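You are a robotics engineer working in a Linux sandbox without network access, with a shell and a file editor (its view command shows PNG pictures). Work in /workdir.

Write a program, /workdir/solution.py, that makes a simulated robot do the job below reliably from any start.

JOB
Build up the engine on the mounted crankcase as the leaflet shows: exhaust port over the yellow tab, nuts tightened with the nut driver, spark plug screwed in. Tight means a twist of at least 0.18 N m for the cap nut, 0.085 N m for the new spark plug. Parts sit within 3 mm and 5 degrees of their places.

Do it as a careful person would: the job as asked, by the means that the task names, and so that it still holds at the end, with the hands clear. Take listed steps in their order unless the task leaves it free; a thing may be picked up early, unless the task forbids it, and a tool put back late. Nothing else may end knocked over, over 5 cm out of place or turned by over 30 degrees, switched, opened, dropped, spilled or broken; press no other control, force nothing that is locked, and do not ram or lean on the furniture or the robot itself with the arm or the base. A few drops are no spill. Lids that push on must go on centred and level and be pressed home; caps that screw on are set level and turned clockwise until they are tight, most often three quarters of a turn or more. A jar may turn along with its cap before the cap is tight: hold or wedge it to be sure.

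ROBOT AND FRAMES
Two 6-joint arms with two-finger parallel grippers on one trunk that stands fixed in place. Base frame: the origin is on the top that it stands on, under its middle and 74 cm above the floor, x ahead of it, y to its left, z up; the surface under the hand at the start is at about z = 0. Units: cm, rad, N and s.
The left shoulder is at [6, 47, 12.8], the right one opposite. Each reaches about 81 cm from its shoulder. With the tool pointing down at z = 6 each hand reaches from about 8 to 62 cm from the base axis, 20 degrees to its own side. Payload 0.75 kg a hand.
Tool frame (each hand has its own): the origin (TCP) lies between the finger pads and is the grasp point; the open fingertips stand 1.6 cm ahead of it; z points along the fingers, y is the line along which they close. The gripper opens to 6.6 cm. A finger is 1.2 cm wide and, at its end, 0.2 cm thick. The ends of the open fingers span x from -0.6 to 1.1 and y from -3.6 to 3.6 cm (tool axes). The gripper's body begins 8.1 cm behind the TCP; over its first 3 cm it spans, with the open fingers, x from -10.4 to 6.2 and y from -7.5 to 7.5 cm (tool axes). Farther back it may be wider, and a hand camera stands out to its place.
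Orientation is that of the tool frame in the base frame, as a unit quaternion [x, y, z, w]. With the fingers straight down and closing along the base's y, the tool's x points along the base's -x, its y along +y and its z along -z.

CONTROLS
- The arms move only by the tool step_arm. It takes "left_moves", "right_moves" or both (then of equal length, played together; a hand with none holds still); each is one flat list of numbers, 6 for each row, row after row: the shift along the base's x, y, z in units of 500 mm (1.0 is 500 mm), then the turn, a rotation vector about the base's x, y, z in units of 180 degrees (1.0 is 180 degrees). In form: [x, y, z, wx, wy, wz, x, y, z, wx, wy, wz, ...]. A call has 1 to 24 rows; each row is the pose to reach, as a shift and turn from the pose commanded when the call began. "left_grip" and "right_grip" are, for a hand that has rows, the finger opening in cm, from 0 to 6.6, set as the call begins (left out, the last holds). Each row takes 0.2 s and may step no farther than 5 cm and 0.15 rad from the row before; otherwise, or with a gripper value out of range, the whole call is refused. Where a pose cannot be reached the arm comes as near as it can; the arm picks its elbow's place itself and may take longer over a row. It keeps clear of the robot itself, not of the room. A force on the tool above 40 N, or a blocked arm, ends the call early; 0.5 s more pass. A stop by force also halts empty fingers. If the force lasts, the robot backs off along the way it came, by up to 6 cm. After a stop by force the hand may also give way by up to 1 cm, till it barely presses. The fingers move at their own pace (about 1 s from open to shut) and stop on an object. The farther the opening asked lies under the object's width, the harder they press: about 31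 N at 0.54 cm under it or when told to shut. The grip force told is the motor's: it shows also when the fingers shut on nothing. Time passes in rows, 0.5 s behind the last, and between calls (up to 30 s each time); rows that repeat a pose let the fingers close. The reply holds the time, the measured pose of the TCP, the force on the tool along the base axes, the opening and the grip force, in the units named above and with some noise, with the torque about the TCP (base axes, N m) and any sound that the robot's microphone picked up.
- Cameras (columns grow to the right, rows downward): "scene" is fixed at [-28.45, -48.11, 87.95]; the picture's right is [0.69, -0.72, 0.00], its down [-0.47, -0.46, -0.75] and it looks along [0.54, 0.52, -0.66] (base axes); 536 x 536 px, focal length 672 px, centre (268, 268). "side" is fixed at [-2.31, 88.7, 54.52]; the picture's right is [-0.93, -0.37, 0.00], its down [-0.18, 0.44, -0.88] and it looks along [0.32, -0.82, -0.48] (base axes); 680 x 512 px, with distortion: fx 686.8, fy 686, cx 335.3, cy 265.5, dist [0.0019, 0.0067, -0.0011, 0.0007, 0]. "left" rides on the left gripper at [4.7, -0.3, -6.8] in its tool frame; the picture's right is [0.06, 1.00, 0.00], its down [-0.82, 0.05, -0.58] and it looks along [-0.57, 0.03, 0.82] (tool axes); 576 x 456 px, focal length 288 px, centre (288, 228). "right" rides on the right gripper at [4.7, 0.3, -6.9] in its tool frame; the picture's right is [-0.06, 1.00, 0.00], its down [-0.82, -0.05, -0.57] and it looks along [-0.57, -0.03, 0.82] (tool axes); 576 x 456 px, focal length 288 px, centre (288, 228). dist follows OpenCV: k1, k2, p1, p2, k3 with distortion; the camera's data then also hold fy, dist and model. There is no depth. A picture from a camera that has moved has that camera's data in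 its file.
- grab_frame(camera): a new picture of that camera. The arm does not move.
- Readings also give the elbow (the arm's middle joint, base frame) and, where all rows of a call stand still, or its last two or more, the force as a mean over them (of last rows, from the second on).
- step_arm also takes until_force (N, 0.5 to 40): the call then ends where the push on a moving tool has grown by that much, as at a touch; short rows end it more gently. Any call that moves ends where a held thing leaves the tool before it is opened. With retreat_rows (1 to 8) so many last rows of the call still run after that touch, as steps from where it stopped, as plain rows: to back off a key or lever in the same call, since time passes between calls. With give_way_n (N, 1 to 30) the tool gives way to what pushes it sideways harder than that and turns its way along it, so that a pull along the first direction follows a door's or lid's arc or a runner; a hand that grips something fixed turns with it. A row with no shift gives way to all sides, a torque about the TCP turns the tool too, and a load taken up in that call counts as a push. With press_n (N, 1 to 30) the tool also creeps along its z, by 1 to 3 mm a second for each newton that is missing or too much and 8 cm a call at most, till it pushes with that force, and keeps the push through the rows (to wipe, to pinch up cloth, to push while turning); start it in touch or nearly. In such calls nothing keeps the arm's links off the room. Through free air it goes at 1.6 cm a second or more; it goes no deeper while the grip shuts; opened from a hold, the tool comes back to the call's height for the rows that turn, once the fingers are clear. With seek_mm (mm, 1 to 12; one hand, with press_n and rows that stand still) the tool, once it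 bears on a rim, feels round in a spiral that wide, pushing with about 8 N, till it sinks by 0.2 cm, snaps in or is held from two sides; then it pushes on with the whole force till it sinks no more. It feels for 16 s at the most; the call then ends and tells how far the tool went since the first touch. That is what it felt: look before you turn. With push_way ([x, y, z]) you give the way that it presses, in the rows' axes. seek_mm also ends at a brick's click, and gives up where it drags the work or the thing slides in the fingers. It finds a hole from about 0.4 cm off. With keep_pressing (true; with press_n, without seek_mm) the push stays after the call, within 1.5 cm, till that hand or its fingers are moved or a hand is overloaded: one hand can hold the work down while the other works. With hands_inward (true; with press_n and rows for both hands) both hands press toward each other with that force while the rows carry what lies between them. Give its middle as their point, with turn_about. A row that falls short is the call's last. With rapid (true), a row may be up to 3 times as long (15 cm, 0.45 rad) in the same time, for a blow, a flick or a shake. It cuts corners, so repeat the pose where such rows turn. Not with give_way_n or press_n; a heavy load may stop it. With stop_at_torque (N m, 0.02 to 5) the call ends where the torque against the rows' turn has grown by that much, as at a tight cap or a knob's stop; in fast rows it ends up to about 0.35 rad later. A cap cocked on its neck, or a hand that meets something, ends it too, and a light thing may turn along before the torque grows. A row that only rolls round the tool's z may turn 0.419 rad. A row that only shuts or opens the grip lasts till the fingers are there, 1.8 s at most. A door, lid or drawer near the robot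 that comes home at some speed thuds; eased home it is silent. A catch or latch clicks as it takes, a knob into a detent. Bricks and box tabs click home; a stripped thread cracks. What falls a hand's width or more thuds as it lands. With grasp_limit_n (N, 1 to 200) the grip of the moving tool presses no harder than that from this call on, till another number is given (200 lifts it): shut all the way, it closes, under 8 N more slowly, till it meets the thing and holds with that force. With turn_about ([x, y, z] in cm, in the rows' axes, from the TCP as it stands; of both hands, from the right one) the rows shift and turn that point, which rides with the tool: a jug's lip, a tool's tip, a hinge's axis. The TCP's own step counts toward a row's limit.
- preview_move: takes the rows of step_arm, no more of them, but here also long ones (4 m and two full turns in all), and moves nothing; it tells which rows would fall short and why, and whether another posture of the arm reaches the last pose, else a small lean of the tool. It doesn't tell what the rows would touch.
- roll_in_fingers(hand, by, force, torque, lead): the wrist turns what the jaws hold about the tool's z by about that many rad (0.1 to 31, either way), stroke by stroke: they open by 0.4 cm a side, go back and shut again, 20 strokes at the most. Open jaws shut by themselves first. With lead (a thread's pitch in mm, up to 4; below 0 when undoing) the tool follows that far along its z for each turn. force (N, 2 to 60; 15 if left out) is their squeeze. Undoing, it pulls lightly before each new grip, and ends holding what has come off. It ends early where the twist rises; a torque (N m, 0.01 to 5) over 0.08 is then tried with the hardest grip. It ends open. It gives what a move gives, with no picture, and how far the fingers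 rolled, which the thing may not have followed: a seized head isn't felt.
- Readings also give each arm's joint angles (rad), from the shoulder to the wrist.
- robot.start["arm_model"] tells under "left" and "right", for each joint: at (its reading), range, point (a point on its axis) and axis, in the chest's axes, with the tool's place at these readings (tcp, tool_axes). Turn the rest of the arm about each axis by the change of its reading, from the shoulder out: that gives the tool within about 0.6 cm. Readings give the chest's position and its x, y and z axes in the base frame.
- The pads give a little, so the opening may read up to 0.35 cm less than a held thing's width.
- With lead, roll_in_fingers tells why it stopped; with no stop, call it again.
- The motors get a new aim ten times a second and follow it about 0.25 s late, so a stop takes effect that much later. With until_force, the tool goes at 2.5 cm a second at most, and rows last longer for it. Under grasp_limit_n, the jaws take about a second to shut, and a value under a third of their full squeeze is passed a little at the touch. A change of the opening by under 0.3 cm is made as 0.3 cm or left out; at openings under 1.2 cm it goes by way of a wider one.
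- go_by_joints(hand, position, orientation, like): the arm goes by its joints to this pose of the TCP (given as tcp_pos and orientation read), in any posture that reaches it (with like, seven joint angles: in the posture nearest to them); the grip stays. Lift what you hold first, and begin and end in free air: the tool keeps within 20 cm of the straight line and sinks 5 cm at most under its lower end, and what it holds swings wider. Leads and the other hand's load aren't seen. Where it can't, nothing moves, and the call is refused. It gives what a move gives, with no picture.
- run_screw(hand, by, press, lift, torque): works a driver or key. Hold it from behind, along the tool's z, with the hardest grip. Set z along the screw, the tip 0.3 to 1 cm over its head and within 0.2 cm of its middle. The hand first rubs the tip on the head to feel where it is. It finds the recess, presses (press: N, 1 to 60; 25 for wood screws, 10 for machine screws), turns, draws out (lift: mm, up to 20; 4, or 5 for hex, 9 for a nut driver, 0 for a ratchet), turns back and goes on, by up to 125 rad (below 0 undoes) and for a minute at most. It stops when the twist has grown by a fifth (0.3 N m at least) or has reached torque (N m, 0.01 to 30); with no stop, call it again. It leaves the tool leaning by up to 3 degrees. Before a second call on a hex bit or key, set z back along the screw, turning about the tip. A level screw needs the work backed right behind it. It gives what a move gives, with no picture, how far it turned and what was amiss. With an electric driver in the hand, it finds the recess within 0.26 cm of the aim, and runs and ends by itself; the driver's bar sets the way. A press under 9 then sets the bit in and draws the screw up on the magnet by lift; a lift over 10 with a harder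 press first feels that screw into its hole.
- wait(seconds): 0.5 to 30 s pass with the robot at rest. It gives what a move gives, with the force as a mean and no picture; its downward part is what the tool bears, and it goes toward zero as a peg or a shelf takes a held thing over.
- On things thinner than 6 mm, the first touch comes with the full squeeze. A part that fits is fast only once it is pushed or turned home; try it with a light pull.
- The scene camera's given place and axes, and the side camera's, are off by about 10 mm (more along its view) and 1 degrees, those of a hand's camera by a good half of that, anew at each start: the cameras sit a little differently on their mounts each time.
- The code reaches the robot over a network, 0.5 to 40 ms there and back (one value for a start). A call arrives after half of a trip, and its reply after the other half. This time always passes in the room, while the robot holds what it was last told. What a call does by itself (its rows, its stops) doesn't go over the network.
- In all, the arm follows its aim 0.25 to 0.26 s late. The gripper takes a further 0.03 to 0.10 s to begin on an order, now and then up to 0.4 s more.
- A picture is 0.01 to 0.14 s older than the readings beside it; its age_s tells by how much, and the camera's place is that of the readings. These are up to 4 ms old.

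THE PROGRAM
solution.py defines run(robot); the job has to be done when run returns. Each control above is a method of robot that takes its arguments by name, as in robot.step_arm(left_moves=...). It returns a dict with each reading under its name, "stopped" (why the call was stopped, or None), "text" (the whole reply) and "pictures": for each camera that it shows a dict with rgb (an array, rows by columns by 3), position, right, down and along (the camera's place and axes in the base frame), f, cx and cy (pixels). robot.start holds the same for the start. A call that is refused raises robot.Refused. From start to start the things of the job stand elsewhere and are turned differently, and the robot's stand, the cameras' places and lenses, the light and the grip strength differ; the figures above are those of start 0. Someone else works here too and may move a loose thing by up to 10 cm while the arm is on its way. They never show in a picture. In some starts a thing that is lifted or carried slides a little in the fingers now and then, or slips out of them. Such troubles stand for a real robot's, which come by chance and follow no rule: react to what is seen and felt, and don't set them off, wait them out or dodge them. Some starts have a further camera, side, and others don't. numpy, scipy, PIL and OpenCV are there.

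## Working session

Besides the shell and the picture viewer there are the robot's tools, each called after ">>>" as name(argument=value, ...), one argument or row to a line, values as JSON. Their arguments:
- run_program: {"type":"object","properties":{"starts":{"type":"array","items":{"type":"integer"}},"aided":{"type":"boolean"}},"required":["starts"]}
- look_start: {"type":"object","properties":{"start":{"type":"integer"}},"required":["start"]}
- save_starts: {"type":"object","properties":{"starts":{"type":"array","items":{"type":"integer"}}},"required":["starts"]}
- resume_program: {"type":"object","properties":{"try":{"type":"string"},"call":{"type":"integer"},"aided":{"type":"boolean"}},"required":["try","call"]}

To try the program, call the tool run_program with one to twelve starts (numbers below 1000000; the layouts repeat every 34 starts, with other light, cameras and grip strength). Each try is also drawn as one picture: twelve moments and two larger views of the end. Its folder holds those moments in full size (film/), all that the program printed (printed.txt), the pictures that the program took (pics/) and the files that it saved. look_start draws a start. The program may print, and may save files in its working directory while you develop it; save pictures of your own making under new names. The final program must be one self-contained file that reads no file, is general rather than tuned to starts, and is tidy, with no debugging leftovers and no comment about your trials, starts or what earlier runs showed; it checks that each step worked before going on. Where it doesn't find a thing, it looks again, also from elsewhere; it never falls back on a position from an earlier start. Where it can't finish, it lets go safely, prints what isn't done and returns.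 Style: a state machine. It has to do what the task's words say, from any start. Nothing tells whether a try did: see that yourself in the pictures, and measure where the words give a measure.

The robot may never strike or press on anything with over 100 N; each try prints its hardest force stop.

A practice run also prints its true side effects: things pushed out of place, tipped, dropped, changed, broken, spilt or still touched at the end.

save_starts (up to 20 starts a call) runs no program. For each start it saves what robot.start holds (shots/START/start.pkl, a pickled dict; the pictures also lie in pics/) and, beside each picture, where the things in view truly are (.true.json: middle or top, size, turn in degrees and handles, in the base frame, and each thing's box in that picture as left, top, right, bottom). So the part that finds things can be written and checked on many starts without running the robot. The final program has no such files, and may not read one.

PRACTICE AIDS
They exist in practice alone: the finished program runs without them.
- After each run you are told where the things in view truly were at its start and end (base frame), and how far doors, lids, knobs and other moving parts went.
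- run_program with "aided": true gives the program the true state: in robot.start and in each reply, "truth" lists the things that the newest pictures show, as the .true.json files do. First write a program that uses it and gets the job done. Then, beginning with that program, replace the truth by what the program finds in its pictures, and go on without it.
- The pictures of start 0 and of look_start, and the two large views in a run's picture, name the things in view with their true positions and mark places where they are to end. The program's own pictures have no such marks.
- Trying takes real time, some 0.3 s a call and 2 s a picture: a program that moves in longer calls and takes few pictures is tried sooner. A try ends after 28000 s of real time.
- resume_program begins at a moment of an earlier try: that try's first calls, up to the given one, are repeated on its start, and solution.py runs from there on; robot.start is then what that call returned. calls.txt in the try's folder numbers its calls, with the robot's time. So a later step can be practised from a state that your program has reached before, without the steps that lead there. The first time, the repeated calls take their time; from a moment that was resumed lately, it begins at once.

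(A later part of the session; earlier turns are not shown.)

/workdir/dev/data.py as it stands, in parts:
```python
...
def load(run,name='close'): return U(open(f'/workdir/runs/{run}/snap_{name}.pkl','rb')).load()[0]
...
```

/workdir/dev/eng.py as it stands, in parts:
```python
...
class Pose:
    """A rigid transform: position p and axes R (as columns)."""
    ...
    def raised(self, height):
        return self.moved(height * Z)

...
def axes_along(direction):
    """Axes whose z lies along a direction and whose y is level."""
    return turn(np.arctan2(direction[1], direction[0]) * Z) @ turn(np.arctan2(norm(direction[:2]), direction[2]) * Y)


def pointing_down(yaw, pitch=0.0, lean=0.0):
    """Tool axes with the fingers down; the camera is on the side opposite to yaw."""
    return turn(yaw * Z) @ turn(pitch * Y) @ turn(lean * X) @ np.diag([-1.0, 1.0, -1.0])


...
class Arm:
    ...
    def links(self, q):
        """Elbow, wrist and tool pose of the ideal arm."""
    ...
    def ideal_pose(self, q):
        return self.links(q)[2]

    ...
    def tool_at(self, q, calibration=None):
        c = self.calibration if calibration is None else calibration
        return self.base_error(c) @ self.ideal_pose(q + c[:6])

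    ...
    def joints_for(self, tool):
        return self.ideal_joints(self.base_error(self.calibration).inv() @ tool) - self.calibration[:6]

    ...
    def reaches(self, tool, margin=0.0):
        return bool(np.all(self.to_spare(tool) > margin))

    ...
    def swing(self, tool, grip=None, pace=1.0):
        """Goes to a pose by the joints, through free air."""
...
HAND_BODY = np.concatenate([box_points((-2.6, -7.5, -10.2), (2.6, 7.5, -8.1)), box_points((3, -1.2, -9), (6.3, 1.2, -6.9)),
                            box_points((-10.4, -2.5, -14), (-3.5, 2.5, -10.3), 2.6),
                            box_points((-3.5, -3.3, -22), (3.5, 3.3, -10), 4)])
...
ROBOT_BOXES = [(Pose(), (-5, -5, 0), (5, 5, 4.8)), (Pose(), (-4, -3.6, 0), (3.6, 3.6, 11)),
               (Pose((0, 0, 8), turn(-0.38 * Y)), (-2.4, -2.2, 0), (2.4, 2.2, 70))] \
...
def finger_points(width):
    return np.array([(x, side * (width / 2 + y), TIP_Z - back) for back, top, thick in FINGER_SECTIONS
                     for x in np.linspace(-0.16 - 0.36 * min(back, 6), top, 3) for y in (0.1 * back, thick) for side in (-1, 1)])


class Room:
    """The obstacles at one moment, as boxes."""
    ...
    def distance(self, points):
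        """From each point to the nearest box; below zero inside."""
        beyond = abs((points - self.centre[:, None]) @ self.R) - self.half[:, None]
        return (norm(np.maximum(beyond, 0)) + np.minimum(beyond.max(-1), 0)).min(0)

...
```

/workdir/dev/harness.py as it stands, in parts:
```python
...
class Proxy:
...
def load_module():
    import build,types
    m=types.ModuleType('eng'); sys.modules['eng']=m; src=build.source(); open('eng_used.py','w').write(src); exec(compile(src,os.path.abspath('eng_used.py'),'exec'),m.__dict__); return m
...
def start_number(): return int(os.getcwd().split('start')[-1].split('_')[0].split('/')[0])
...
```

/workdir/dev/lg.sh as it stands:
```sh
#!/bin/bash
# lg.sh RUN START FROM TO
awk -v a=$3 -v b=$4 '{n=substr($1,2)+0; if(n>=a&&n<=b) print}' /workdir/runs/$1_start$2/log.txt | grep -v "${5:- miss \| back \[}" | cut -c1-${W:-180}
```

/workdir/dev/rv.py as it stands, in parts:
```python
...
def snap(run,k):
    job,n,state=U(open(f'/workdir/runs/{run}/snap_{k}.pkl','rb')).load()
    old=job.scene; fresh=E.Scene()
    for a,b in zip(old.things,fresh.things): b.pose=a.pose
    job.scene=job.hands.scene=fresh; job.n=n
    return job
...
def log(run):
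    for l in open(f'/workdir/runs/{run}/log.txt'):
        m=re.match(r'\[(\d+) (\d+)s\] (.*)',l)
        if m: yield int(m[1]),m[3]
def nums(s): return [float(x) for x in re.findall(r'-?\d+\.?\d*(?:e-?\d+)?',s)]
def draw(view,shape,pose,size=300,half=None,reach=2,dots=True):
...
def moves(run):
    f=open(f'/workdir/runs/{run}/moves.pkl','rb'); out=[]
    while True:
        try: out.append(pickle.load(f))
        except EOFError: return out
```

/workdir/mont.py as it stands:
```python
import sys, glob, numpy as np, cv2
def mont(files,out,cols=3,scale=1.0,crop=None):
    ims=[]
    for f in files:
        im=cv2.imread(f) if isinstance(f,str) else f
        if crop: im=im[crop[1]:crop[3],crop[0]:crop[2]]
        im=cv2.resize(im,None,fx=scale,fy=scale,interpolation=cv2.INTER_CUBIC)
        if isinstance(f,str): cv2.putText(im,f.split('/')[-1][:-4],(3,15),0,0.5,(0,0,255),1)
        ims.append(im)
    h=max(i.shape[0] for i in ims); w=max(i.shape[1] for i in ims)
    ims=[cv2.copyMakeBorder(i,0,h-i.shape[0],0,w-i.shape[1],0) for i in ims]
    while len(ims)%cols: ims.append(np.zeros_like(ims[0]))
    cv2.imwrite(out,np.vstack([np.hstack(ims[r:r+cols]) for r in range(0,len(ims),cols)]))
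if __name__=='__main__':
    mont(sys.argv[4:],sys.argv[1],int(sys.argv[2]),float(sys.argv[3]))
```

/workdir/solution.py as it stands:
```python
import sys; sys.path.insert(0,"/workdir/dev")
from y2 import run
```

```bash
cd /workdir/dev; W=190 ./lg.sh 018 30 296 350 "NOTHING"; W=190 ./lg.sh 018 14 345 470 | grep -v "anchor\|probe"
```

```text
[296 490s] entered [-0.08 -0.02  0.16] [ -4.2 -10.2  -0.3]
[297 491s] pulled 0.4 0.002 [ -5.  -14.1  -9.8] 1.22
[298 492s] pulled 0.8 0.213 [ -2.6  -7.5 -23.4] 1.26
[299 493s]    anchor [0.01 0.   0.  ] [ 0.02  0.05 -0.  ]
[299 493s] released [-0.11 -0.07  0.38]
[302 496s]    truth [19.9, -5.8, 18.1] [17.4, 18.9] yaw 120.0 tilt 0 mine [19.63 -5.96 18.06]
[302 496s] confirm cap nut 3 0.87 166.081 tint 0.0 [0.01 0.   0.16] [ 0.5  -0.29  0.34]
[302 496s] == decide start cap nut 3
[302 496s] off seat [0.01 0.   0.16] [ 0.3  -0.09  0.27]
[302 496s] == advance start cap nut 3
[302 496s] SNAP 7 call 302 real 1159
[302 496s] == find start cap nut 4
[305 501s]    truth [18.3, -39.1, 0.7] [0.0, 1.5] yaw 36.0 tilt 0 mine [ 18.04 -39.04   0.72]
[307 506s]    regain [ 1.85  1.37  3.14  0.87 -4.79  0.07]
[308 507s]    anchor [-0.02  0.04 -0.03] [-0.02  0.    0.09]
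[309 507s]    truth [18.3, -39.1, 0.7] [0.0, 1.5] yaw 36.0 tilt 0 mine [ 18.04 -39.04   0.72]
[309 507s] located cap nut 4 0.623 0.695
[309 507s] hollow [np.float64(0.26929320408374496)]
[309 507s] confirm cap nut 4 0.769 288.4 tint 0.0 [ 0.04 -0.04  0.07] [ 0.04  0.1  -0.09]
[309 507s] == decide start cap nut 4
[309 507s] off seat [ -5.81 -28.96 -17.2 ] [-0.16  0.31  3.57]
[309 507s] == take start cap nut 4
[309 507s] plan right 0.943 1.3 0.0 tilts 15.122 15.145 True
[313 517s]    truth [18.3, -39.1, 0.7] [0.0, 1.5] yaw 36.0 tilt 0 mine [ 18.11 -39.23   0.86]
[313 517s] confirm cap nut 4 0.619 118.3 tint 0.0 [ 0.09  0.05 -0.02] [-0.01 -0.98  8.15]
[316 520s]    regain [ 0.38  1.85  1.21  0.46 -3.32 -0.2 ]
[317 521s]    anchor [ 0.01  0.02 -0.02] [ 0.02 -0.01  0.11]
[317 521s]    miss [ 0.    0.04 -0.32] [ 0.01 -0.09 -0.12]
[320 523s]    regain [ -0.14  11.34   5.25   2.11 -16.28  -3.34]
[321 524s]    anchor [-0.   -0.01 -0.01] [ 0.   -0.    0.11]
[321 524s]    miss [ 0.02  0.03 -1.85] [ 0.03  0.04 -0.28]
[322 525s] gripped 0.0 1.3 [ 0.02  0.03 -1.85]
[322 525s] TROUBLE the fingers did not close on the cap nut 4 as they should
[322 525s] == recover start cap nut 4
[323 526s]    anchor [-0.41  0.    0.09] [ 0.02 -0.22  0.35]
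[324 527s]    anchor [ 0.   -0.   -0.01] [ 0.01 -0.06 -0.01]
[326 529s] == find start cap nut 4
[329 533s]    truth [18.3, -39.1, 0.7] [0.0, 1.5] yaw 36.0 tilt 0 mine [ 18.19 -39.18   0.84]
[331 538s]    regain [ 1.69  1.25  2.94  0.92 -4.43  0.09]
[332 539s]    anchor [-0.01 -0.   -0.04] [-0.02 -0.05 -0.03]
[333 539s]    truth [18.3, -39.1, 0.7] [0.0, 1.5] yaw 36.0 tilt 0 mine [ 18.19 -39.18   0.84]
[333 539s] located cap nut 4 0.672 0.745
[333 539s] hollow [np.float64(0.17232620661555414)]
[333 539s] confirm cap nut 4 0.757 283.895 tint 0.0 [ 0.08 -0.06  0.11] [ 0.09 -0.05 -1.11]
[333 539s] == decide start cap nut 4
[333 539s] off seat [ -5.78 -28.97 -17.19] [-0.12  0.16  4.61]
[333 539s] == take start cap nut 4
[333 539s] plan right 0.941 1.3 0.0 tilts 15.012 15.145 True
[337 549s]    truth [18.3, -39.1, 0.7] [0.0, 1.5] yaw 36.0 tilt 0 mine [ 18.14 -39.25   0.88]
[337 549s] confirm cap nut 4 0.664 126.773 tint 0.0 [-0.11  0.07 -0.02] [-0.14  0.22  5.34]
[340 552s]    regain [ 0.    2.13  1.73  0.09 -3.51 -0.73]
[341 552s]    anchor [-0.01 -0.01 -0.01] [-0. -0. -0.]
[341 552s]    miss [-0.07 -0.03 -0.39] [-0.09  0.11  0.09]
[344 554s]    regain [ -0.29  11.94   5.47   1.84 -16.21  -4.15]
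[345 555s]    anchor [ 0.   -0.   -0.01] [-0. -0. -0.]
[345 555s]    miss [-0.06 -0.06 -1.92] [-0.07  0.23  0.05]
[346 557s] gripped 0.0 1.3 [-0.06 -0.06 -1.93]
[346 557s] TROUBLE the fingers did not close on the cap nut 4 as they should
[346 557s] == recover start cap nut 4
[347 558s]    anchor [0.25 0.04 0.08] [-0.08 -0.24 -0.09]
[348 558s]    anchor [ 0.   -0.02 -0.01] [ 0. -0. -0.]
[350 561s] == find start cap nut 4
[345 606s]    truth [18.2, -6.1, 0.7] [0.0, 1.3] yaw -46.0 tilt 90 mine [18.33 -5.89  0.67]
[345 606s] confirm cap nut 3 0.805 144.811 tint 0.0 [-0.02  0.01 -0.01] [-0.25 -1.08 -0.84]
[348 610s] gripped 1.39 1.45 [ 0.01 -0.04 -0.02]
[350 611s]    truth [18.3, -5.9, 2.8] [2.1, 3.4] yaw -46.0 tilt 91 mine [18.31 -5.95  2.74]
[350 611s] in hand [-0.06  0.04  0.  ] [ 0.01 -4.53  0.04] 0.578 58.411 1.39
[350 611s] == put start cap nut 3
[350 611s] carry 0.06
[353 617s]    truth [18.1, -2.9, 2.6] [1.9, 3.2] yaw 90.0 tilt 90 mine [18.05 -2.95  2.55]
[353 617s] in hand [-0.    0.01  0.  ] [-0.01  0.94  0.08] 0.444 44.883 1.39
[356 620s] released [ 0.09 -0.15  0.05]
[358 623s] == find start cap nut 3
[363 635s]    truth [18.1, -3.1, 0.7] [0.0, 1.3] yaw 90.0 tilt 90 mine [18.   -3.    0.65]
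[365 639s]    truth [18.1, -3.1, 0.7] [0.0, 1.3] yaw 90.0 tilt 90 mine [18.   -3.    0.65]
[365 639s] located cap nut 3 0.523 0.593
[369 646s]    truth [18.1, -3.1, 0.7] [0.0, 1.3] yaw 90.0 tilt 90 mine [18.11 -3.06  0.67]
[373 654s]    truth [18.1, -3.1, 0.7] [0.0, 1.3] yaw 90.0 tilt 90 mine [18.11 -3.06  0.67]
[373 654s] hollow [np.float64(0.3898746340557107), np.float64(0.3731307422159837)]
[373 654s] confirm cap nut 3 0.648 485.708 tint 0.0 [ 0.   -0.03  0.03] [-0.24  0.26  1.  ]
[373 654s] == decide start cap nut 3
[373 654s] off seat [-12.4   -7.23 -16.63] [-1.   90.4   0.32]
[373 654s] == take start cap nut 3
[373 654s] plan left 1.162 1.5 0.8 tilts 15.275 15.0 False
[381 685s]    truth [18.1, -3.1, 0.7] [0.0, 1.3] yaw 90.0 tilt 90 mine [18.11 -3.07  0.69]
[381 685s] confirm cap nut 3 0.691 135.344 tint 0.0 [0.03 0.   0.01] [ 0.24 -0.83 -0.34]
[385 690s] gripped 1.41 1.5 [-0.07 -0.06  0.01]
[387 691s]    truth [18.2, -3.0, 2.7] [2.1, 3.4] yaw 90.0 tilt 90 mine [18.26 -3.02  2.75]
[387 691s] in hand [-0.03  0.    0.01] [-0.01 -0.1  -0.03] 0.783 92.432 1.41
[387 691s] == put start cap nut 3
[387 691s] carry 0.178
[391 699s]    truth [18.1, 0.1, 2.7] [2.0, 3.3] yaw -90.0 tilt 91 mine [18.02  0.09  2.75]
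[391 699s] in hand [ 0.01  0.   -0.01] [-0.    0.18  0.01] 0.602 71.054 1.41
[394 702s] released [-0.01  0.02  0.05]
[396 706s] == find start cap nut 3
[398 709s]    truth [18.1, 0.0, 0.7] [0.0, 1.3] yaw -90.0 tilt 90 mine [18.    0.    0.65]
[401 714s]    truth [18.1, 0.0, 0.7] [0.0, 1.3] yaw -90.0 tilt 90 mine [18.    0.    0.65]
[401 714s] located cap nut 3 0.554 0.622
[403 716s]    truth [18.1, 0.0, 0.7] [0.0, 1.3] yaw -90.0 tilt 90 mine [18.34  0.04  0.66]
[407 724s]    truth [18.1, 0.0, 0.7] [0.0, 1.3] yaw -90.0 tilt 90 mine [18.34  0.04  0.66]
[407 724s] hollow [np.float64(-0.7124671515318879), np.float64(0.010674454048030302)]
[407 724s] confirm cap nut 3 0.592 454.766 tint 0.0 [-0.3   0.01 -0.  ] [0.13 0.23 0.58]
[407 724s] == decide start cap nut 3
[407 724s] off seat [-11.03  -4.12 -16.66] [ -0.14 -89.61  -0.62]
[407 724s] == take start cap nut 3
[407 724s] plan left 4.167 1.5 1.2 tilts 29.741 60.131 True
[411 734s]    truth [18.1, 0.0, 0.7] [0.0, 1.3] yaw -90.0 tilt 90 mine [18.04  0.04  0.66]
[411 734s] confirm cap nut 3 0.34 69.783 tint 0.0 [ 0.01  0.02 -0.01] [-0.01  0.2   0.77]
[411 734s] TROUBLE the cap nut 3 is not where it was
[411 734s] == recover start cap nut 3
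[413 736s] == find start cap nut 3
[416 740s]    truth [18.1, 0.0, 0.7] [0.0, 1.3] yaw -90.0 tilt 90 mine [18.04  0.04  0.66]
[419 746s]    truth [18.1, 0.0, 0.7] [0.0, 1.3] yaw -90.0 tilt 90 mine [18.04  0.04  0.66]
[419 746s] located cap nut 3 0.527 0.598
[423 754s]    truth [18.1, 0.0, 0.7] [0.0, 1.3] yaw -90.0 tilt 90 mine [18.02  0.04  0.7 ]
[427 762s]    truth [18.1, 0.0, 0.7] [0.0, 1.3] yaw -90.0 tilt 90 mine [18.02  0.04  0.7 ]
[427 762s] hollow [np.float64(1.205685686401232), np.float64(0.42503504151612786)]
[427 762s] confirm cap nut 3 0.614 471.931 tint 0.0 [-0.   -0.01 -0.01] [-0.22  0.21 -0.49]
[427 762s] == decide start cap nut 3
[427 762s] off seat [-11.05  -4.11 -16.63] [ -0.27 -89.63  -0.18]
[427 762s] == take start cap nut 3
[427 762s] plan left 4.167 1.5 1.2 tilts 29.759 60.131 True
[429 766s]    truth [18.1, 0.0, 0.7] [0.0, 1.3] yaw -90.0 tilt 90 mine [18.02  0.04  0.7 ]
[429 766s] confirm cap nut 3 0.419 85.956 tint 0.0 [-0.03  0.02  0.  ] [0.17 0.56 0.22]
[429 766s] TROUBLE the cap nut 3 is not where it was
[429 766s] == recover start cap nut 3
[431 768s] == give_up start cap nut 3
[431 768s] == find screw in the spark plug
[435 777s]    truth [23.1, -12.3, 1.0] [0.0, 1.9] yaw -7.0 tilt 90 mine [ 23.03 -12.37   0.91]
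[438 782s]    truth [23.1, -12.3, 1.0] [0.0, 1.9] yaw -7.0 tilt 90 mine [ 23.03 -12.37   0.91]
[438 782s] located spark plug 1.043 0.777
[438 782s] == decide screw in the spark plug
[438 782s] off seat [ -8.52 -11.53 -16.42] [89.93 -5.19 -5.47]
[438 782s] == take screw in the spark plug
[438 782s] plan right 2.485 2.2 0.9 tilts 15.034 75.0 True
[441 788s]    truth [23.1, -12.3, 1.0] [0.0, 1.9] yaw -7.0 tilt 90 mine [ 23.1  -12.34   0.92]
[441 788s] confirm spark plug 0.723 190.154 tint -0.099 [-0.01 -0.04  0.01] [-0.9   0.08 -0.17]
[445 793s] gripped 2.05 2.2 [-0.02  0.02  0.13]
[447 794s]    truth [23.1, -12.4, 2.8] [1.9, 3.8] yaw -7.0 tilt 90 mine [ 23.07 -12.48   2.88]
[447 794s] in hand [ 0.01  0.   -0.02] [ 0.01  0.5  -0.01] 0.687 151.182 2.05
[447 794s] == put screw in the spark plug
[447 794s] carry 1.465
[452 803s]    truth [32.1, 2.2, 22.8] [19.9, 25.7] yaw 109.0 tilt 2 mine [31.91  2.09 22.87]
[452 803s] in hand [0.01 0.   0.05] [-0.07  0.11 -0.08] 0.634 135.657 2.01
[452 803s] head [-0.04 -0.01  0.01] 1.073 0.755 85.349
[459 810s] released [ 0.11 -0.08  0.05]
[462 814s]    truth [32.1, 1.9, 20.2] [17.3, 23.1] yaw 110.0 tilt 0 mine [31.95  2.02 20.18]
[462 814s] confirm spark plug 0.854 221.116 tint 0.216 [ 0.03 -0.05  0.14] [  0.74  -0.36 -10.64]
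[462 814s] == decide screw in the spark plug
[462 814s] off seat [ 0.03 -0.05  0.14] [ 0.68 -0.46  5.6 ]
[462 814s] == screw screw in the spark plug
[466 826s]    truth [32.1, 1.9, 20.2] [17.3, 23.1] yaw 110.0 tilt 0 mine [31.96  1.93 20.32]
[466 826s] confirm spark plug 0.844 215.99 tint 0.378 [0.06 0.03 0.  ] [-1.09 -0.3  -1.4 ]
[466 826s] standing [ 0.1  -0.02  0.65] 0.828 left 320.0 0.0
```

```bash
cd /workdir/dev; cat > w14.py <<'EOF'
from rv import *
R=Room(ROBOT_BOXES)
for run in sorted(r.split('/')[-1] for r in glob.glob('/workdir/runs/018_*')):
    job=snap(run,0); M={m['n']:m for m in moves(run)}; st=''
    for n,l in log(run):
        if l.startswith('=='): st=l
        if 'regain' in l and n in M:
            m=M[n]; arm=job.hands.arms[m['side']=='right']; q=m['q']; t=arm.tool_at(q); ti=arm.ideal_pose(q); a=arm.ideal_pose(m['aims'][-1])
            el,wr,_=arm.links(q); up=Room([(Pose(arm.shoulder,axes_along(el-arm.shoulder)),(-3,-3,0),(3,3,30))])
            print(run[9:],n,m['side'][0],st[3:22].ljust(19),'q',q,'lag',l.split('regain')[1],'p',t.p.round(0),'gap %.1f %.1f up %.1f'%(R.distance(ti(finger_points(m['width']))).min(),R.distance(ti(HAND_BODY)).min(),up.distance(ti(HAND_BODY)).min()))
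EOF
python3 w14.py | cut -c1-200 | awk 'NR<=90'
```

```text
12 762 r put tighten cap nut q [ 1.3   0.33  0.86 -0.25  1.63  0.47] lag  [ 0.09  0.35 -1.16 -0.01  0.86  0.  ] p [24. -1. 32.] gap 24.3 22.4 up 23.3
12 1306 r screw screw in the  q [ 1.16  0.53  0.69 -0.06  1.9  -2.24] lag  [ 0.    0.79 -1.39  0.    1.    0.  ] p [27. -3. 26.] gap 26.3 22.2 up 18.7
18 99 l put fit the base ga q [1.07 0.59 0.78 0.08 1.5  2.62] lag  [ 0.    0.6  -1.2   0.    0.86  0.02] p [32. -2. 21.] gap 25.2 26.2 up 19.4
18 178 l put fit the head    q [1.07 0.6  0.81 0.08 1.48 2.62] lag  [-0.09 -0.68  1.13  0.15 -0.87 -0.1 ] p [32. -2. 20.] gap 25.1 25.7 up 19.5
18 286 r put start cap nut 2 q [ 0.93  0.58  0.82  0.23  1.61 -0.89] lag  [-0.33  0.    1.32  0.76 -0.52 -0.32] p [34. -1. 20.] gap 30.5 30.0 up 21.7
18 581 r put tighten cap nut q [ 1.27  0.52  0.62 -0.72  1.68  1.05] lag  [ 0.    0.57 -1.45 -0.31  0.49 -0.66] p [34. -1. 34.] gap 34.8 27.3 up 21.1
18 586 r take tighten cap nu q [ 0.98  0.43  0.61  0.09  1.6  -0.07] lag  [ 0.    0.    1.44  0.   -1.08  0.  ] p [34. -1. 36.] gap 34.2 33.2 up 24.0
18 589 r take tighten cap nu q [ 0.98  0.38  0.76  0.09  1.49 -0.06] lag  [ 0.   -0.55  1.11  0.   -0.65 -0.31] p [34. -1. 34.] gap 33.6 32.6 up 24.9
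24 75 r survey fit the base q [ 1.34  0.59  0.61 -0.42  1.8   1.23] lag  [ 0.    0.87 -1.42 -0.05  0.8  -0.74] p [25.  2. 27.] gap 25.5 21.6 up 19.8
24 159 l put fit the head ga q [ 1.07  0.7   0.48 -0.04  1.94  2.57] lag  [ 0.    1.02 -2.    0.    1.09  0.  ] p [32.  2. 24.] gap 27.2 28.3 up 17.0
24 275 r put start cap nut 2 q [ 1.26  0.75  0.57 -0.55  1.63 -1.93] lag  [ 0.    0.07 -1.75  0.    1.   -0.39] p [33.  4. 21.] gap 28.1 20.3 up 21.6
24 362 r put tighten cap nut q [ 0.92  0.45  0.83  0.48  1.61 -1.03] lag  [-0.03  1.36  0.   -0.78  0.59  0.34] p [30. -0. 28.] gap 29.4 30.8 up 21.4
24 415 r put tighten cap nut q [ 0.92  0.45  0.84  0.48  1.6  -1.02] lag  [-0.09  1.11 -0.1  -0.25  0.75  0.  ] p [30. -0. 28.] gap 29.3 30.7 up 21.4
24 601 l take tighten cap nu q [ 1.14  0.45  0.48 -0.06  1.72 -0.01] lag  [ 0.    0.82 -1.46  0.    0.46  0.  ] p [29.  1. 38.] gap 29.6 28.2 up 22.9
24 621 l put tighten cap nut q [ 1.01  0.64  0.46 -0.02  1.86 -0.11] lag  [ 0.02  0.   -1.15 -0.08  0.    0.  ] p [35.  3. 28.] gap 32.3 31.5 up 21.3
24 1004 l put tighten cap nut q [ 1.23  0.48  0.83 -0.53  1.46  0.91] lag  [ 0.   -0.59  1.12 -0.11 -0.82  0.13] p [34. -0. 29.] gap 31.3 27.1 up 23.3
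24 1102 r screw tighten cap n q [ 0.95  0.47  0.58  0.19  1.6  -0.29] lag  [ 0.    0.78 -1.38  0.04  0.77  0.05] p [34. -0. 34.] gap 34.3 33.4 up 24.1
25 227 r put start cap nut 1 q [ 1.2   0.65  0.66 -0.17  1.6   0.71] lag  [ 0.    0.   -1.13 -0.07  0.68  0.  ] p [29.  5. 22.] gap 25.4 24.2 up 23.0
25 356 l put start cap nut 4 q [ 1.01  0.66  0.51 -0.03  1.95 -1.08] lag  [ 0.    0.    1.15  0.   -0.67  0.  ] p [34.  5. 25.] gap 31.2 30.7 up 18.7
25 392 r put tighten cap nut q [ 1.    0.51  0.62  0.33  1.59 -0.42] lag  [ 0.    0.52 -1.18  0.    0.42  0.12] p [30.  3. 32.] gap 31.3 30.0 up 24.2
25 533 l put tighten cap nut q [ 0.96  0.36  0.71  0.19  1.81 -0.51] lag  [-0.19  0.77 -1.9   0.28  1.19  0.06] p [30.  7. 34.] gap 33.1 31.8 up 21.5
25 975 r take put the driver q [0.75 0.57 0.58 0.85 1.53 2.22] lag  [ 0.14  0.    1.2   0.06 -0.63  0.  ] p [35.  2. 35.] gap 37.6 38.5 up 22.3
3 334 l put start cap nut 3 q [0.89 0.59 0.8  0.52 1.72 1.78] lag  [ 0.    0.59 -1.12  0.    0.66  0.09] p [31. -0. 22.] gap 27.3 31.0 up 20.2
3 366 r put start cap nut 4 q [ 0.99  0.52  0.84 -0.01  1.74  1.99] lag  [ 0.    0.74 -1.39  0.    0.99  0.  ] p [34. -6. 22.] gap 29.5 29.5 up 20.0
30 307 r find start cap nut  q [ 0.08 -0.31  2.51  0.24  1.28 -2.54] lag  [ 1.85  1.37  3.14  0.87 -4.79  0.07] p [ 20. -41.   7.] gap 3.6 4.0 up 7.7
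30 316 r take start cap nut  q [ 0.35 -0.33  2.62  0.13  1.05  0.59] lag  [ 0.38  1.85  1.21  0.46 -3.32 -0.2 ] p [ 19. -39.   4.] gap 1.4 2.1 up 6.7
30 320 r take start cap nut  q [ 0.36 -0.33  2.63  0.13  1.04  0.58] lag  [ -0.14  11.34   5.25   2.11 -16.28  -3.34] p [ 19. -39.   4.] gap 1.3 2.1 up 6.7
30 331 r find start cap nut  q [ 0.07 -0.31  2.51  0.24  1.28 -2.54] lag  [ 1.69  1.25  2.94  0.92 -4.43  0.09] p [ 20. -41.   7.] gap 3.6 4.0 up 7.7
30 340 r take start cap nut  q [ 0.35 -0.33  2.62  0.14  1.06  0.61] lag  [ 0.    2.13  1.73  0.09 -3.51 -0.73] p [ 19. -39.   4.] gap 1.4 2.3 up 6.6
30 344 r take start cap nut  q [ 0.35 -0.33  2.62  0.14  1.05  0.61] lag  [ -0.29  11.94   5.47   1.84 -16.21  -4.15] p [ 19. -39.   4.] gap 1.3 2.3 up 6.6
30 355 r find start cap nut  q [ 0.22 -0.3   2.49  0.18  1.28 -1.93] lag  [ -6.96   0.68   4.44   4.1   -4.06 -34.93] p [ 20. -40.   8.] gap 2.7 3.2 up 7.6
30 364 r take start cap nut  q [ 0.33 -0.38  2.62  0.14  1.08  0.66] lag  [ 0.08  8.74  2.66  1.05 -9.   -4.39] p [ 19. -39.   5.] gap 2.0 2.3 up 6.1
30 368 r take start cap nut  q [ 0.34 -0.37  2.62  0.14  1.07  0.66] lag  [ -0.09  17.68   6.91   2.89 -21.87  -8.03] p [ 19. -39.   5.] gap 1.9 2.3 up 6.1
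30 379 r find start cap nut  q [ 0.22 -0.3   2.49  0.19  1.28 -1.93] lag  [ -6.99   0.69   4.42   3.95  -3.97 -34.92] p [ 20. -40.   8.] gap 2.7 3.2 up 7.6
30 388 r take start cap nut  q [ 0.33 -0.37  2.62  0.14  1.09  0.67] lag  [ -1.81   7.54   4.13   3.12 -11.08   0.21] p [ 19. -40.   5.] gap 2.0 2.3 up 6.0
30 393 r take start cap nut  q [ 0.32 -0.37  2.62  0.16  1.08  0.69] lag  [  0.03  18.21   8.27   2.65 -24.74  -6.83] p [ 19. -39.   5.] gap 2.0 2.5 up 5.9
30 404 r find start cap nut  q [ 0.23 -0.3   2.48  0.19  1.28 -1.91] lag  [ -7.07   0.38   4.77   3.98  -4.55 -35.96] p [ 20. -40.   7.] gap 2.7 3.3 up 7.7
30 413 r take start cap nut  q [ 0.32 -0.38  2.62  0.15  1.08  0.66] lag  [ -2.27   8.96   3.49   3.04 -10.3   -0.28] p [ 19. -39.   5.] gap 2.0 2.3 up 6.0
30 418 r take start cap nut  q [ 0.31 -0.38  2.62  0.17  1.09  0.68] lag  [  0.11  19.66   7.84   2.25 -24.97  -7.54] p [ 19. -39.   5.] gap 2.0 2.5 up 5.9
32 149 l find fit the head g q [0.97 0.19 0.81 0.26 1.74 2.64] lag  [ 0.    0.   -1.13  0.    0.47  0.02] p [27.  8. 40.] gap 30.7 31.3 up 17.7
32 200 l put fit the head ga q [ 1.16  0.6   0.74  0.02  1.63 -0.41] lag  [ 0.    0.7  -1.36  0.    1.    0.  ] p [27. -3. 21.] gap 21.8 23.1 up 23.4
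32 357 l take start cap nut  q [ 1.48  0.08  2.26 -1.34  0.38  1.69] lag  [ 0.    0.13  0.24 -1.88 -0.13  1.84] p [17.  6.  7.] gap 7.2 4.8 up 18.9
32 359 l take start cap nut  q [ 1.44  0.18  2.2  -1.5   0.35  1.83] lag  [ 0.    0.02  0.   -1.83  0.    1.86] p [18.  4.  5.] gap 7.4 4.7 up 19.9
32 885 r put tighten cap nut q [ 1.2   0.45  0.57 -0.24  1.74  0.58] lag  [ 0.06  0.81 -1.56 -0.12  0.81  0.  ] p [29. -1. 35.] gap 29.6 28.4 up 22.3
4 1168 r put put the driver  q [-0.25  0.13  1.94  0.69  1.43 -2.17] lag  [ 0.16  0.34 -1.1   0.    0.46  0.72] p [ 40. -42.  12.] gap 22.9 20.4 up 18.9
6 178 l put fit the head ga q [ 1.27  0.69  0.61  0.03  1.62 -0.33] lag  [ 0.    0.98 -1.98  0.    0.6   0.08] p [22. -8. 21.] gap 17.6 18.3 up 23.7
6 198 r take fit the head   q [ 0.94  0.1   0.88  0.51  1.6  -0.11] lag  [ 0.    0.58 -1.17  0.17  0.33  0.  ] p [24. -6. 44.] gap 29.4 30.8 up 22.9
6 291 r take start cap nut  q [ 0.73 -0.44  2.61  0.03  1.02  0.85] lag  [ 0.54  0.17  0.91  0.   -1.66  0.66] p [ 19. -35.   6.] gap 2.6 2.2 up 6.5
6 538 r put tighten cap nut q [1.   0.38 0.88 0.3  1.92 1.67] lag  [ 0.   -0.84  1.1  -0.03 -0.76  0.  ] p [25. -6. 28.] gap 25.8 28.2 up 18.2
7 67 r survey fit the base q [ 0.97  0.68  0.48  0.28  1.7  -0.86] lag  [ 0.    0.84 -1.59  0.    0.78  0.47] p [33.  2. 26.] gap 29.5 31.4 up 21.8
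7 71 r survey fit the base q [ 1.32  0.75  0.47 -0.43  1.65  0.88] lag  [ 0.    0.    1.34 -0.11 -0.57  0.15] p [28.  7. 23.] gap 24.7 22.1 up 22.2
7 286 l put start cap nut 3 q [ 1.21  0.9   0.6   0.    1.64 -1.75] lag  [ 0.    0.   -2.38  0.    1.5   0.01] p [26. -6.  9.] gap 20.1 14.9 up 21.7
7 360 r put tighten cap nut q [ 1.08  0.57  0.62  0.19  1.49 -0.49] lag  [ 0.    0.63 -1.59  0.13  0.96  0.32] p [30.  5. 29.] gap 29.4 27.9 up 24.8
7 391 r put tighten cap nut q [ 1.08  0.5   0.77  0.2   1.38 -0.52] lag  [-0.03 -0.68  1.5   0.41 -1.3  -0.4 ] p [30.  5. 28.] gap 28.9 27.5 up 24.3
7 741 l put tighten cap nut q [ 1.07  0.44  0.74 -0.22  1.74  0.64] lag  [ 0.03  0.58 -1.22  0.    0.77 -0.01] p [34.  5. 30.] gap 33.4 31.8 up 21.6
7 852 l screw tighten cap n q [ 0.99  0.42  0.64 -0.01  1.74 -0.08] lag  [ 0.   -0.32  1.16  0.   -0.75  0.  ] p [34.  5. 33.] gap 33.7 32.7 up 22.2
7 914 r take put the driver q [1.   0.54 0.46 0.19 1.52 2.79] lag  [ 0.26  0.    1.37 -0.17 -1.05  0.  ] p [34.  2. 36.] gap 34.4 32.9 up 19.8
7 916 r take put the driver q [1.02 0.56 0.51 0.17 1.44 2.79] lag  [ 0.    0.    1.72  0.   -0.58 -0.17] p [34.  4. 34.] gap 33.6 32.1 up 20.4
7 1111 r put put the driver  q [ 0.25 -0.07  2.   -0.06  1.25 -3.06] lag  [  2.15  -1.67  -0.02  -4.68   0.05 268.24] p [ 36. -40.  13.] gap 21.6 15.4 up 16.2
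7 1353 l screw screw in the  q [0.99 0.44 0.84 0.   1.85 2.34] lag  [ 0.    0.82 -1.33  0.    0.9   0.  ] p [32.  8. 26.] gap 29.8 29.8 up 18.0
9 285 l take start cap nut  q [ 1.4   0.79  0.42 -0.    1.97 -1.12] lag  [ 0.    0.    1.43  0.   -0.94 -0.09] p [15. -6. 20.] gap 13.4 13.2 up 18.7
9 530 r take tighten cap nu q [ 2.04  0.01  2.65 -1.68  0.56  2.33] lag  [ 0.05  0.35  0.11 -0.81  0.7   1.15] p [  0. -15.   2.] gap 9.2 6.7 up 11.2
9 566 l put tighten cap nut q [ 1.17  0.45  0.64  0.03  1.82 -0.09] lag  [-0.01  0.74 -1.45  0.    0.65  0.08] p [25.  0. 32.] gap 26.1 24.5 up 21.2
9 670 l put tighten cap nut q [ 1.02  0.38  0.68  0.09  1.8  -0.2 ] lag  [ 0.    0.44 -2.21  0.    1.23  0.06] p [30.  4. 34.] gap 30.5 29.9 up 21.3
```

```bash
cd /workdir/dev; cat > y3.py <<'EOF'
"""map of the robot's own keep-out zones"""
from harness import *
def run(robot):
    E=load_module(); rob=Proxy(robot); E.trace=rob.trace; D=E.DEG
    rng=np.random.default_rng(start_number()); out=[]; R=E.Room(E.ROBOT_BOXES)
    for side in('right','left'):
        arm=E.Arm(rob,side); s=-arm.sign
        for zone in('base','trunk'):
            arm.swing(E.Pose((30,40*s,20) if zone=='base' else (24,18*s,28),E.pointing_down(0)),6.6); k=0
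            while k<130:
                if zone=='base': a=rng.uniform(-20,95)*D; r=rng.uniform(12,23); p=E.vec(6+r*np.cos(a),s*(47-r*np.sin(a)),rng.uniform(1,8))
                else: a=rng.uniform(-40,100)*D; r=rng.uniform(7,19); p=E.vec(r*np.cos(a),s*r*np.sin(a),rng.uniform(1,12))
                t=E.Pose(p,E.pointing_down(rng.uniform(-180,180)*D,rng.choice([0,15,-15,30,-30,45,-45,60,-60])*D))
                if not arm.reaches(t,.05): continue
                g=min(R.distance(t(E.HAND_BODY)).min(),R.distance(t(E.finger_points(6.6))).min())
                if not 0<g<7.5: continue
                q=arm.joints_for(t); up=arm.joints_for(t.raised(6)); q0=arm.q
                path=[q0+(up-q0)*x for x in np.linspace(0,1,19)[1:]]+[up+(q-up)*x for x in(.25,.5,.75,1)]
                rows=np.array([arm.aim.to(arm.ideal_pose(x)) for x in path])/E.vec(50,50,50,np.pi,np.pi,np.pi)
                try: text=robot.preview_move(**{side+'_moves':rows.ravel().tolist()})['text']
                except robot.Refused as e: text='REFUSED '+str(e)
                out.append((side,zone,q,text)); k+=1
        arm.swing(E.Pose((30,48*s,30),E.pointing_down(0)),6.6)
    pickle.dump(out,open('map.pkl','wb'))
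EOF
echo 'import sys; sys.path[:0]=["/workdir/dev"]
from y3 import run' > ../solution.py; cat ../solution.py
```

```text
import sys; sys.path[:0]=["/workdir/dev"]
from y3 import run
```

>>> run_program(
  starts=[30],
  aided=true,
)

```text
start 30: the program ran to its end; ended at 20 s after 527 calls; force stops 0; side effects: none; picture: runs/019_start30/film.png
truly, at the start (base frame, cm): green base gasket middle [33.3, 29.6, 1.6], turned -103.0 degrees; finned cylinder barrel middle [16.9, 10.5, 2.7], turned 150.0 degrees; copper head gasket middle [31.1, 20.3, 1.6], turned -103.0 degrees; cylinder head middle [3.3, 20.8, 1.3], turned -165.0 degrees; cap nut middle [18.3, -39.1, 0.7], turned 36.0 degrees; cap nut middle [36.3, -43.9, 0.7], turned -118.0 degrees; cap nut middle [20.2, -22.2, 0.7], turned -90.0 degrees; cap nut middle [35.0, -5.2, 0.7], turned 98.0 degrees; new spark plug middle [7.6, -16.3, 1.0], turned 146.0 degrees; peg board middle [32.6, -38.0, 1.0], turned -114.0 degrees; gasket rest middle [32.2, 24.9, 0.8], turned -103.0 degrees; engine leaflet middle [55.9, -6.4, 13.3], turned -86.0 degrees; teal nut driver middle [28.5, -55.6, 8.5], turned -99.0 degrees
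truly, at the end (base frame, cm): green base gasket middle [33.3, 29.6, 1.6], turned -103.0 degrees; finned cylinder barrel middle [16.9, 10.5, 2.7], turned 150.0 degrees; copper head gasket middle [31.1, 20.3, 1.6], turned -103.0 degrees; cylinder head middle [3.3, 20.8, 1.3], turned -165.0 degrees; cap nut middle [18.3, -39.1, 0.7], turned 36.0 degrees; cap nut middle [36.3, -43.9, 0.7], turned -118.0 degrees; cap nut middle [20.2, -22.2, 0.7], turned -90.0 degrees; cap nut middle [35.0, -5.2, 0.7], turned 98.0 degrees; new spark plug middle [7.6, -16.3, 1.0], turned 146.0 degrees; teal nut driver middle [28.5, -55.6, 8.5], turned -99.0 degrees; nut driver stand middle [28.5, -55.6, 2.0], turned -99.0 degrees; peg board middle [32.6, -38.0, 1.0], turned -114.0 degrees; gasket rest middle [32.2, 24.9, 0.8], turned -103.0 degrees
```

```bash
cd /workdir/dev; cat > w15.py <<'EOF'
from rv import *
import collections
out=pickle.load(open('/workdir/runs/019_start30/map.pkl','rb'))
C=collections.Counter(re.sub(r'-?\d+\.?\d*','#',o[3])[:330] for o in out)
for k,v in C.most_common(14): print(v,repr(k))
for o in out[:6]: print(o[3])
EOF
python3 w15.py
```

```text
376 'every row is in reach'
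15 "left hand would fall short: row # (row #: the arm would meet the robot's body; short by # cm and # rad; no clear posture reaches the last pose from here; it does with the tool turned by [#, #, #] rad about the base axes)"
12 "right hand would fall short: row # (row #: the arm would meet the robot's body; short by # cm and # rad; no clear posture reaches the last pose from here; it does with the tool turned by [#, #, #] rad about the base axes)"
12 'left hand would fall short: row #, #, #, #, #, #, #, #, # (row #: joint # at its end (# is at the shoulder); short by # cm and # rad; another posture of the arm reaches the last pose)'
9 'right hand would fall short: row #, #, #, #, #, #, #, # (row #: joint # at its end (# is at the shoulder); short by # cm and # rad; another posture of the arm reaches the last pose)'
7 'left hand would fall short: row #, #, #, #, #, # (row #: joint # at its end (# is at the shoulder); short by # cm and # rad; another posture of the arm reaches the last pose)'
7 'left hand would fall short: row #, #, #, #, #, #, # (row #: joint # at its end (# is at the shoulder); short by # cm and # rad; another posture of the arm reaches the last pose)'
6 'right hand would fall short: row #, #, #, #, #, #, #, #, # (row #: joint # at its end (# is at the shoulder); short by # cm and # rad; another posture of the arm reaches the last pose)'
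6 'right hand would fall short: row #, #, #, #, #, #, # (row #: joint # at its end (# is at the shoulder); short by # cm and # rad; another posture of the arm reaches the last pose)'
6 "left hand would fall short: row #, # (row #: the arm would meet the robot's body; short by # cm and # rad; no clear posture reaches the last pose from here; it does with the tool turned by [#, #, #] rad about the base axes)"
6 'left hand would fall short: row #, #, #, #, #, #, #, # (row #: joint # at its end (# is at the shoulder); short by # cm and # rad; another posture of the arm reaches the last pose)'
5 'left hand would fall short: row #, #, #, #, # (row #: joint # at its end (# is at the shoulder); short by # cm and # rad; another posture of the arm reaches the last pose)'
4 "right hand would fall short: row #, # (row #: the arm would meet the robot's body; short by # cm and # rad; no clear posture reaches the last pose from here; it does with the tool turned by [#, #, #] rad about the base axes)"
4 'right hand would fall short: row #, #, #, #, #, # (row #: joint # at its end (# is at the shoulder); short by # cm and # rad; another posture of the arm reaches the last pose)'
right hand would fall short: row 21, 22 (row 21: the arm would meet the robot's body; short by 1.1 cm and 0.0 rad; no clear posture reaches the last pose from here; it does with the tool turned by [-0.244, 0.052, -0.052] rad about the base axes)
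every row is in reach
right hand would fall short: row 21, 22 (row 21: the arm would meet the robot's body; short by 1.2 cm and 0.0 rad; no clear posture reaches the last pose from here; it does with the tool turned by [-0.262, -0.052, 0.0] rad about the base axes)
right hand would fall short: row 21, 22 (row 21: the arm would meet the robot's body; short by 0.5 cm and 0.0 rad; no clear posture reaches the last pose from here)
right hand would fall short: row 20, 21, 22 (row 20: the arm would meet the robot's body; short by 1.2 cm and 0.0 rad; no clear posture reaches the last pose from here; it does with the tool turned by [-0.244, 0.087, 0.454] rad about the base axes)
right hand would fall short: row 22 (row 22: the arm would meet the robot's body; short by 0.7 cm and 0.0 rad; no clear posture reaches the last pose from here; it does with the tool turned by [-0.244, -0.07, 0.0] rad about the base axes)
```

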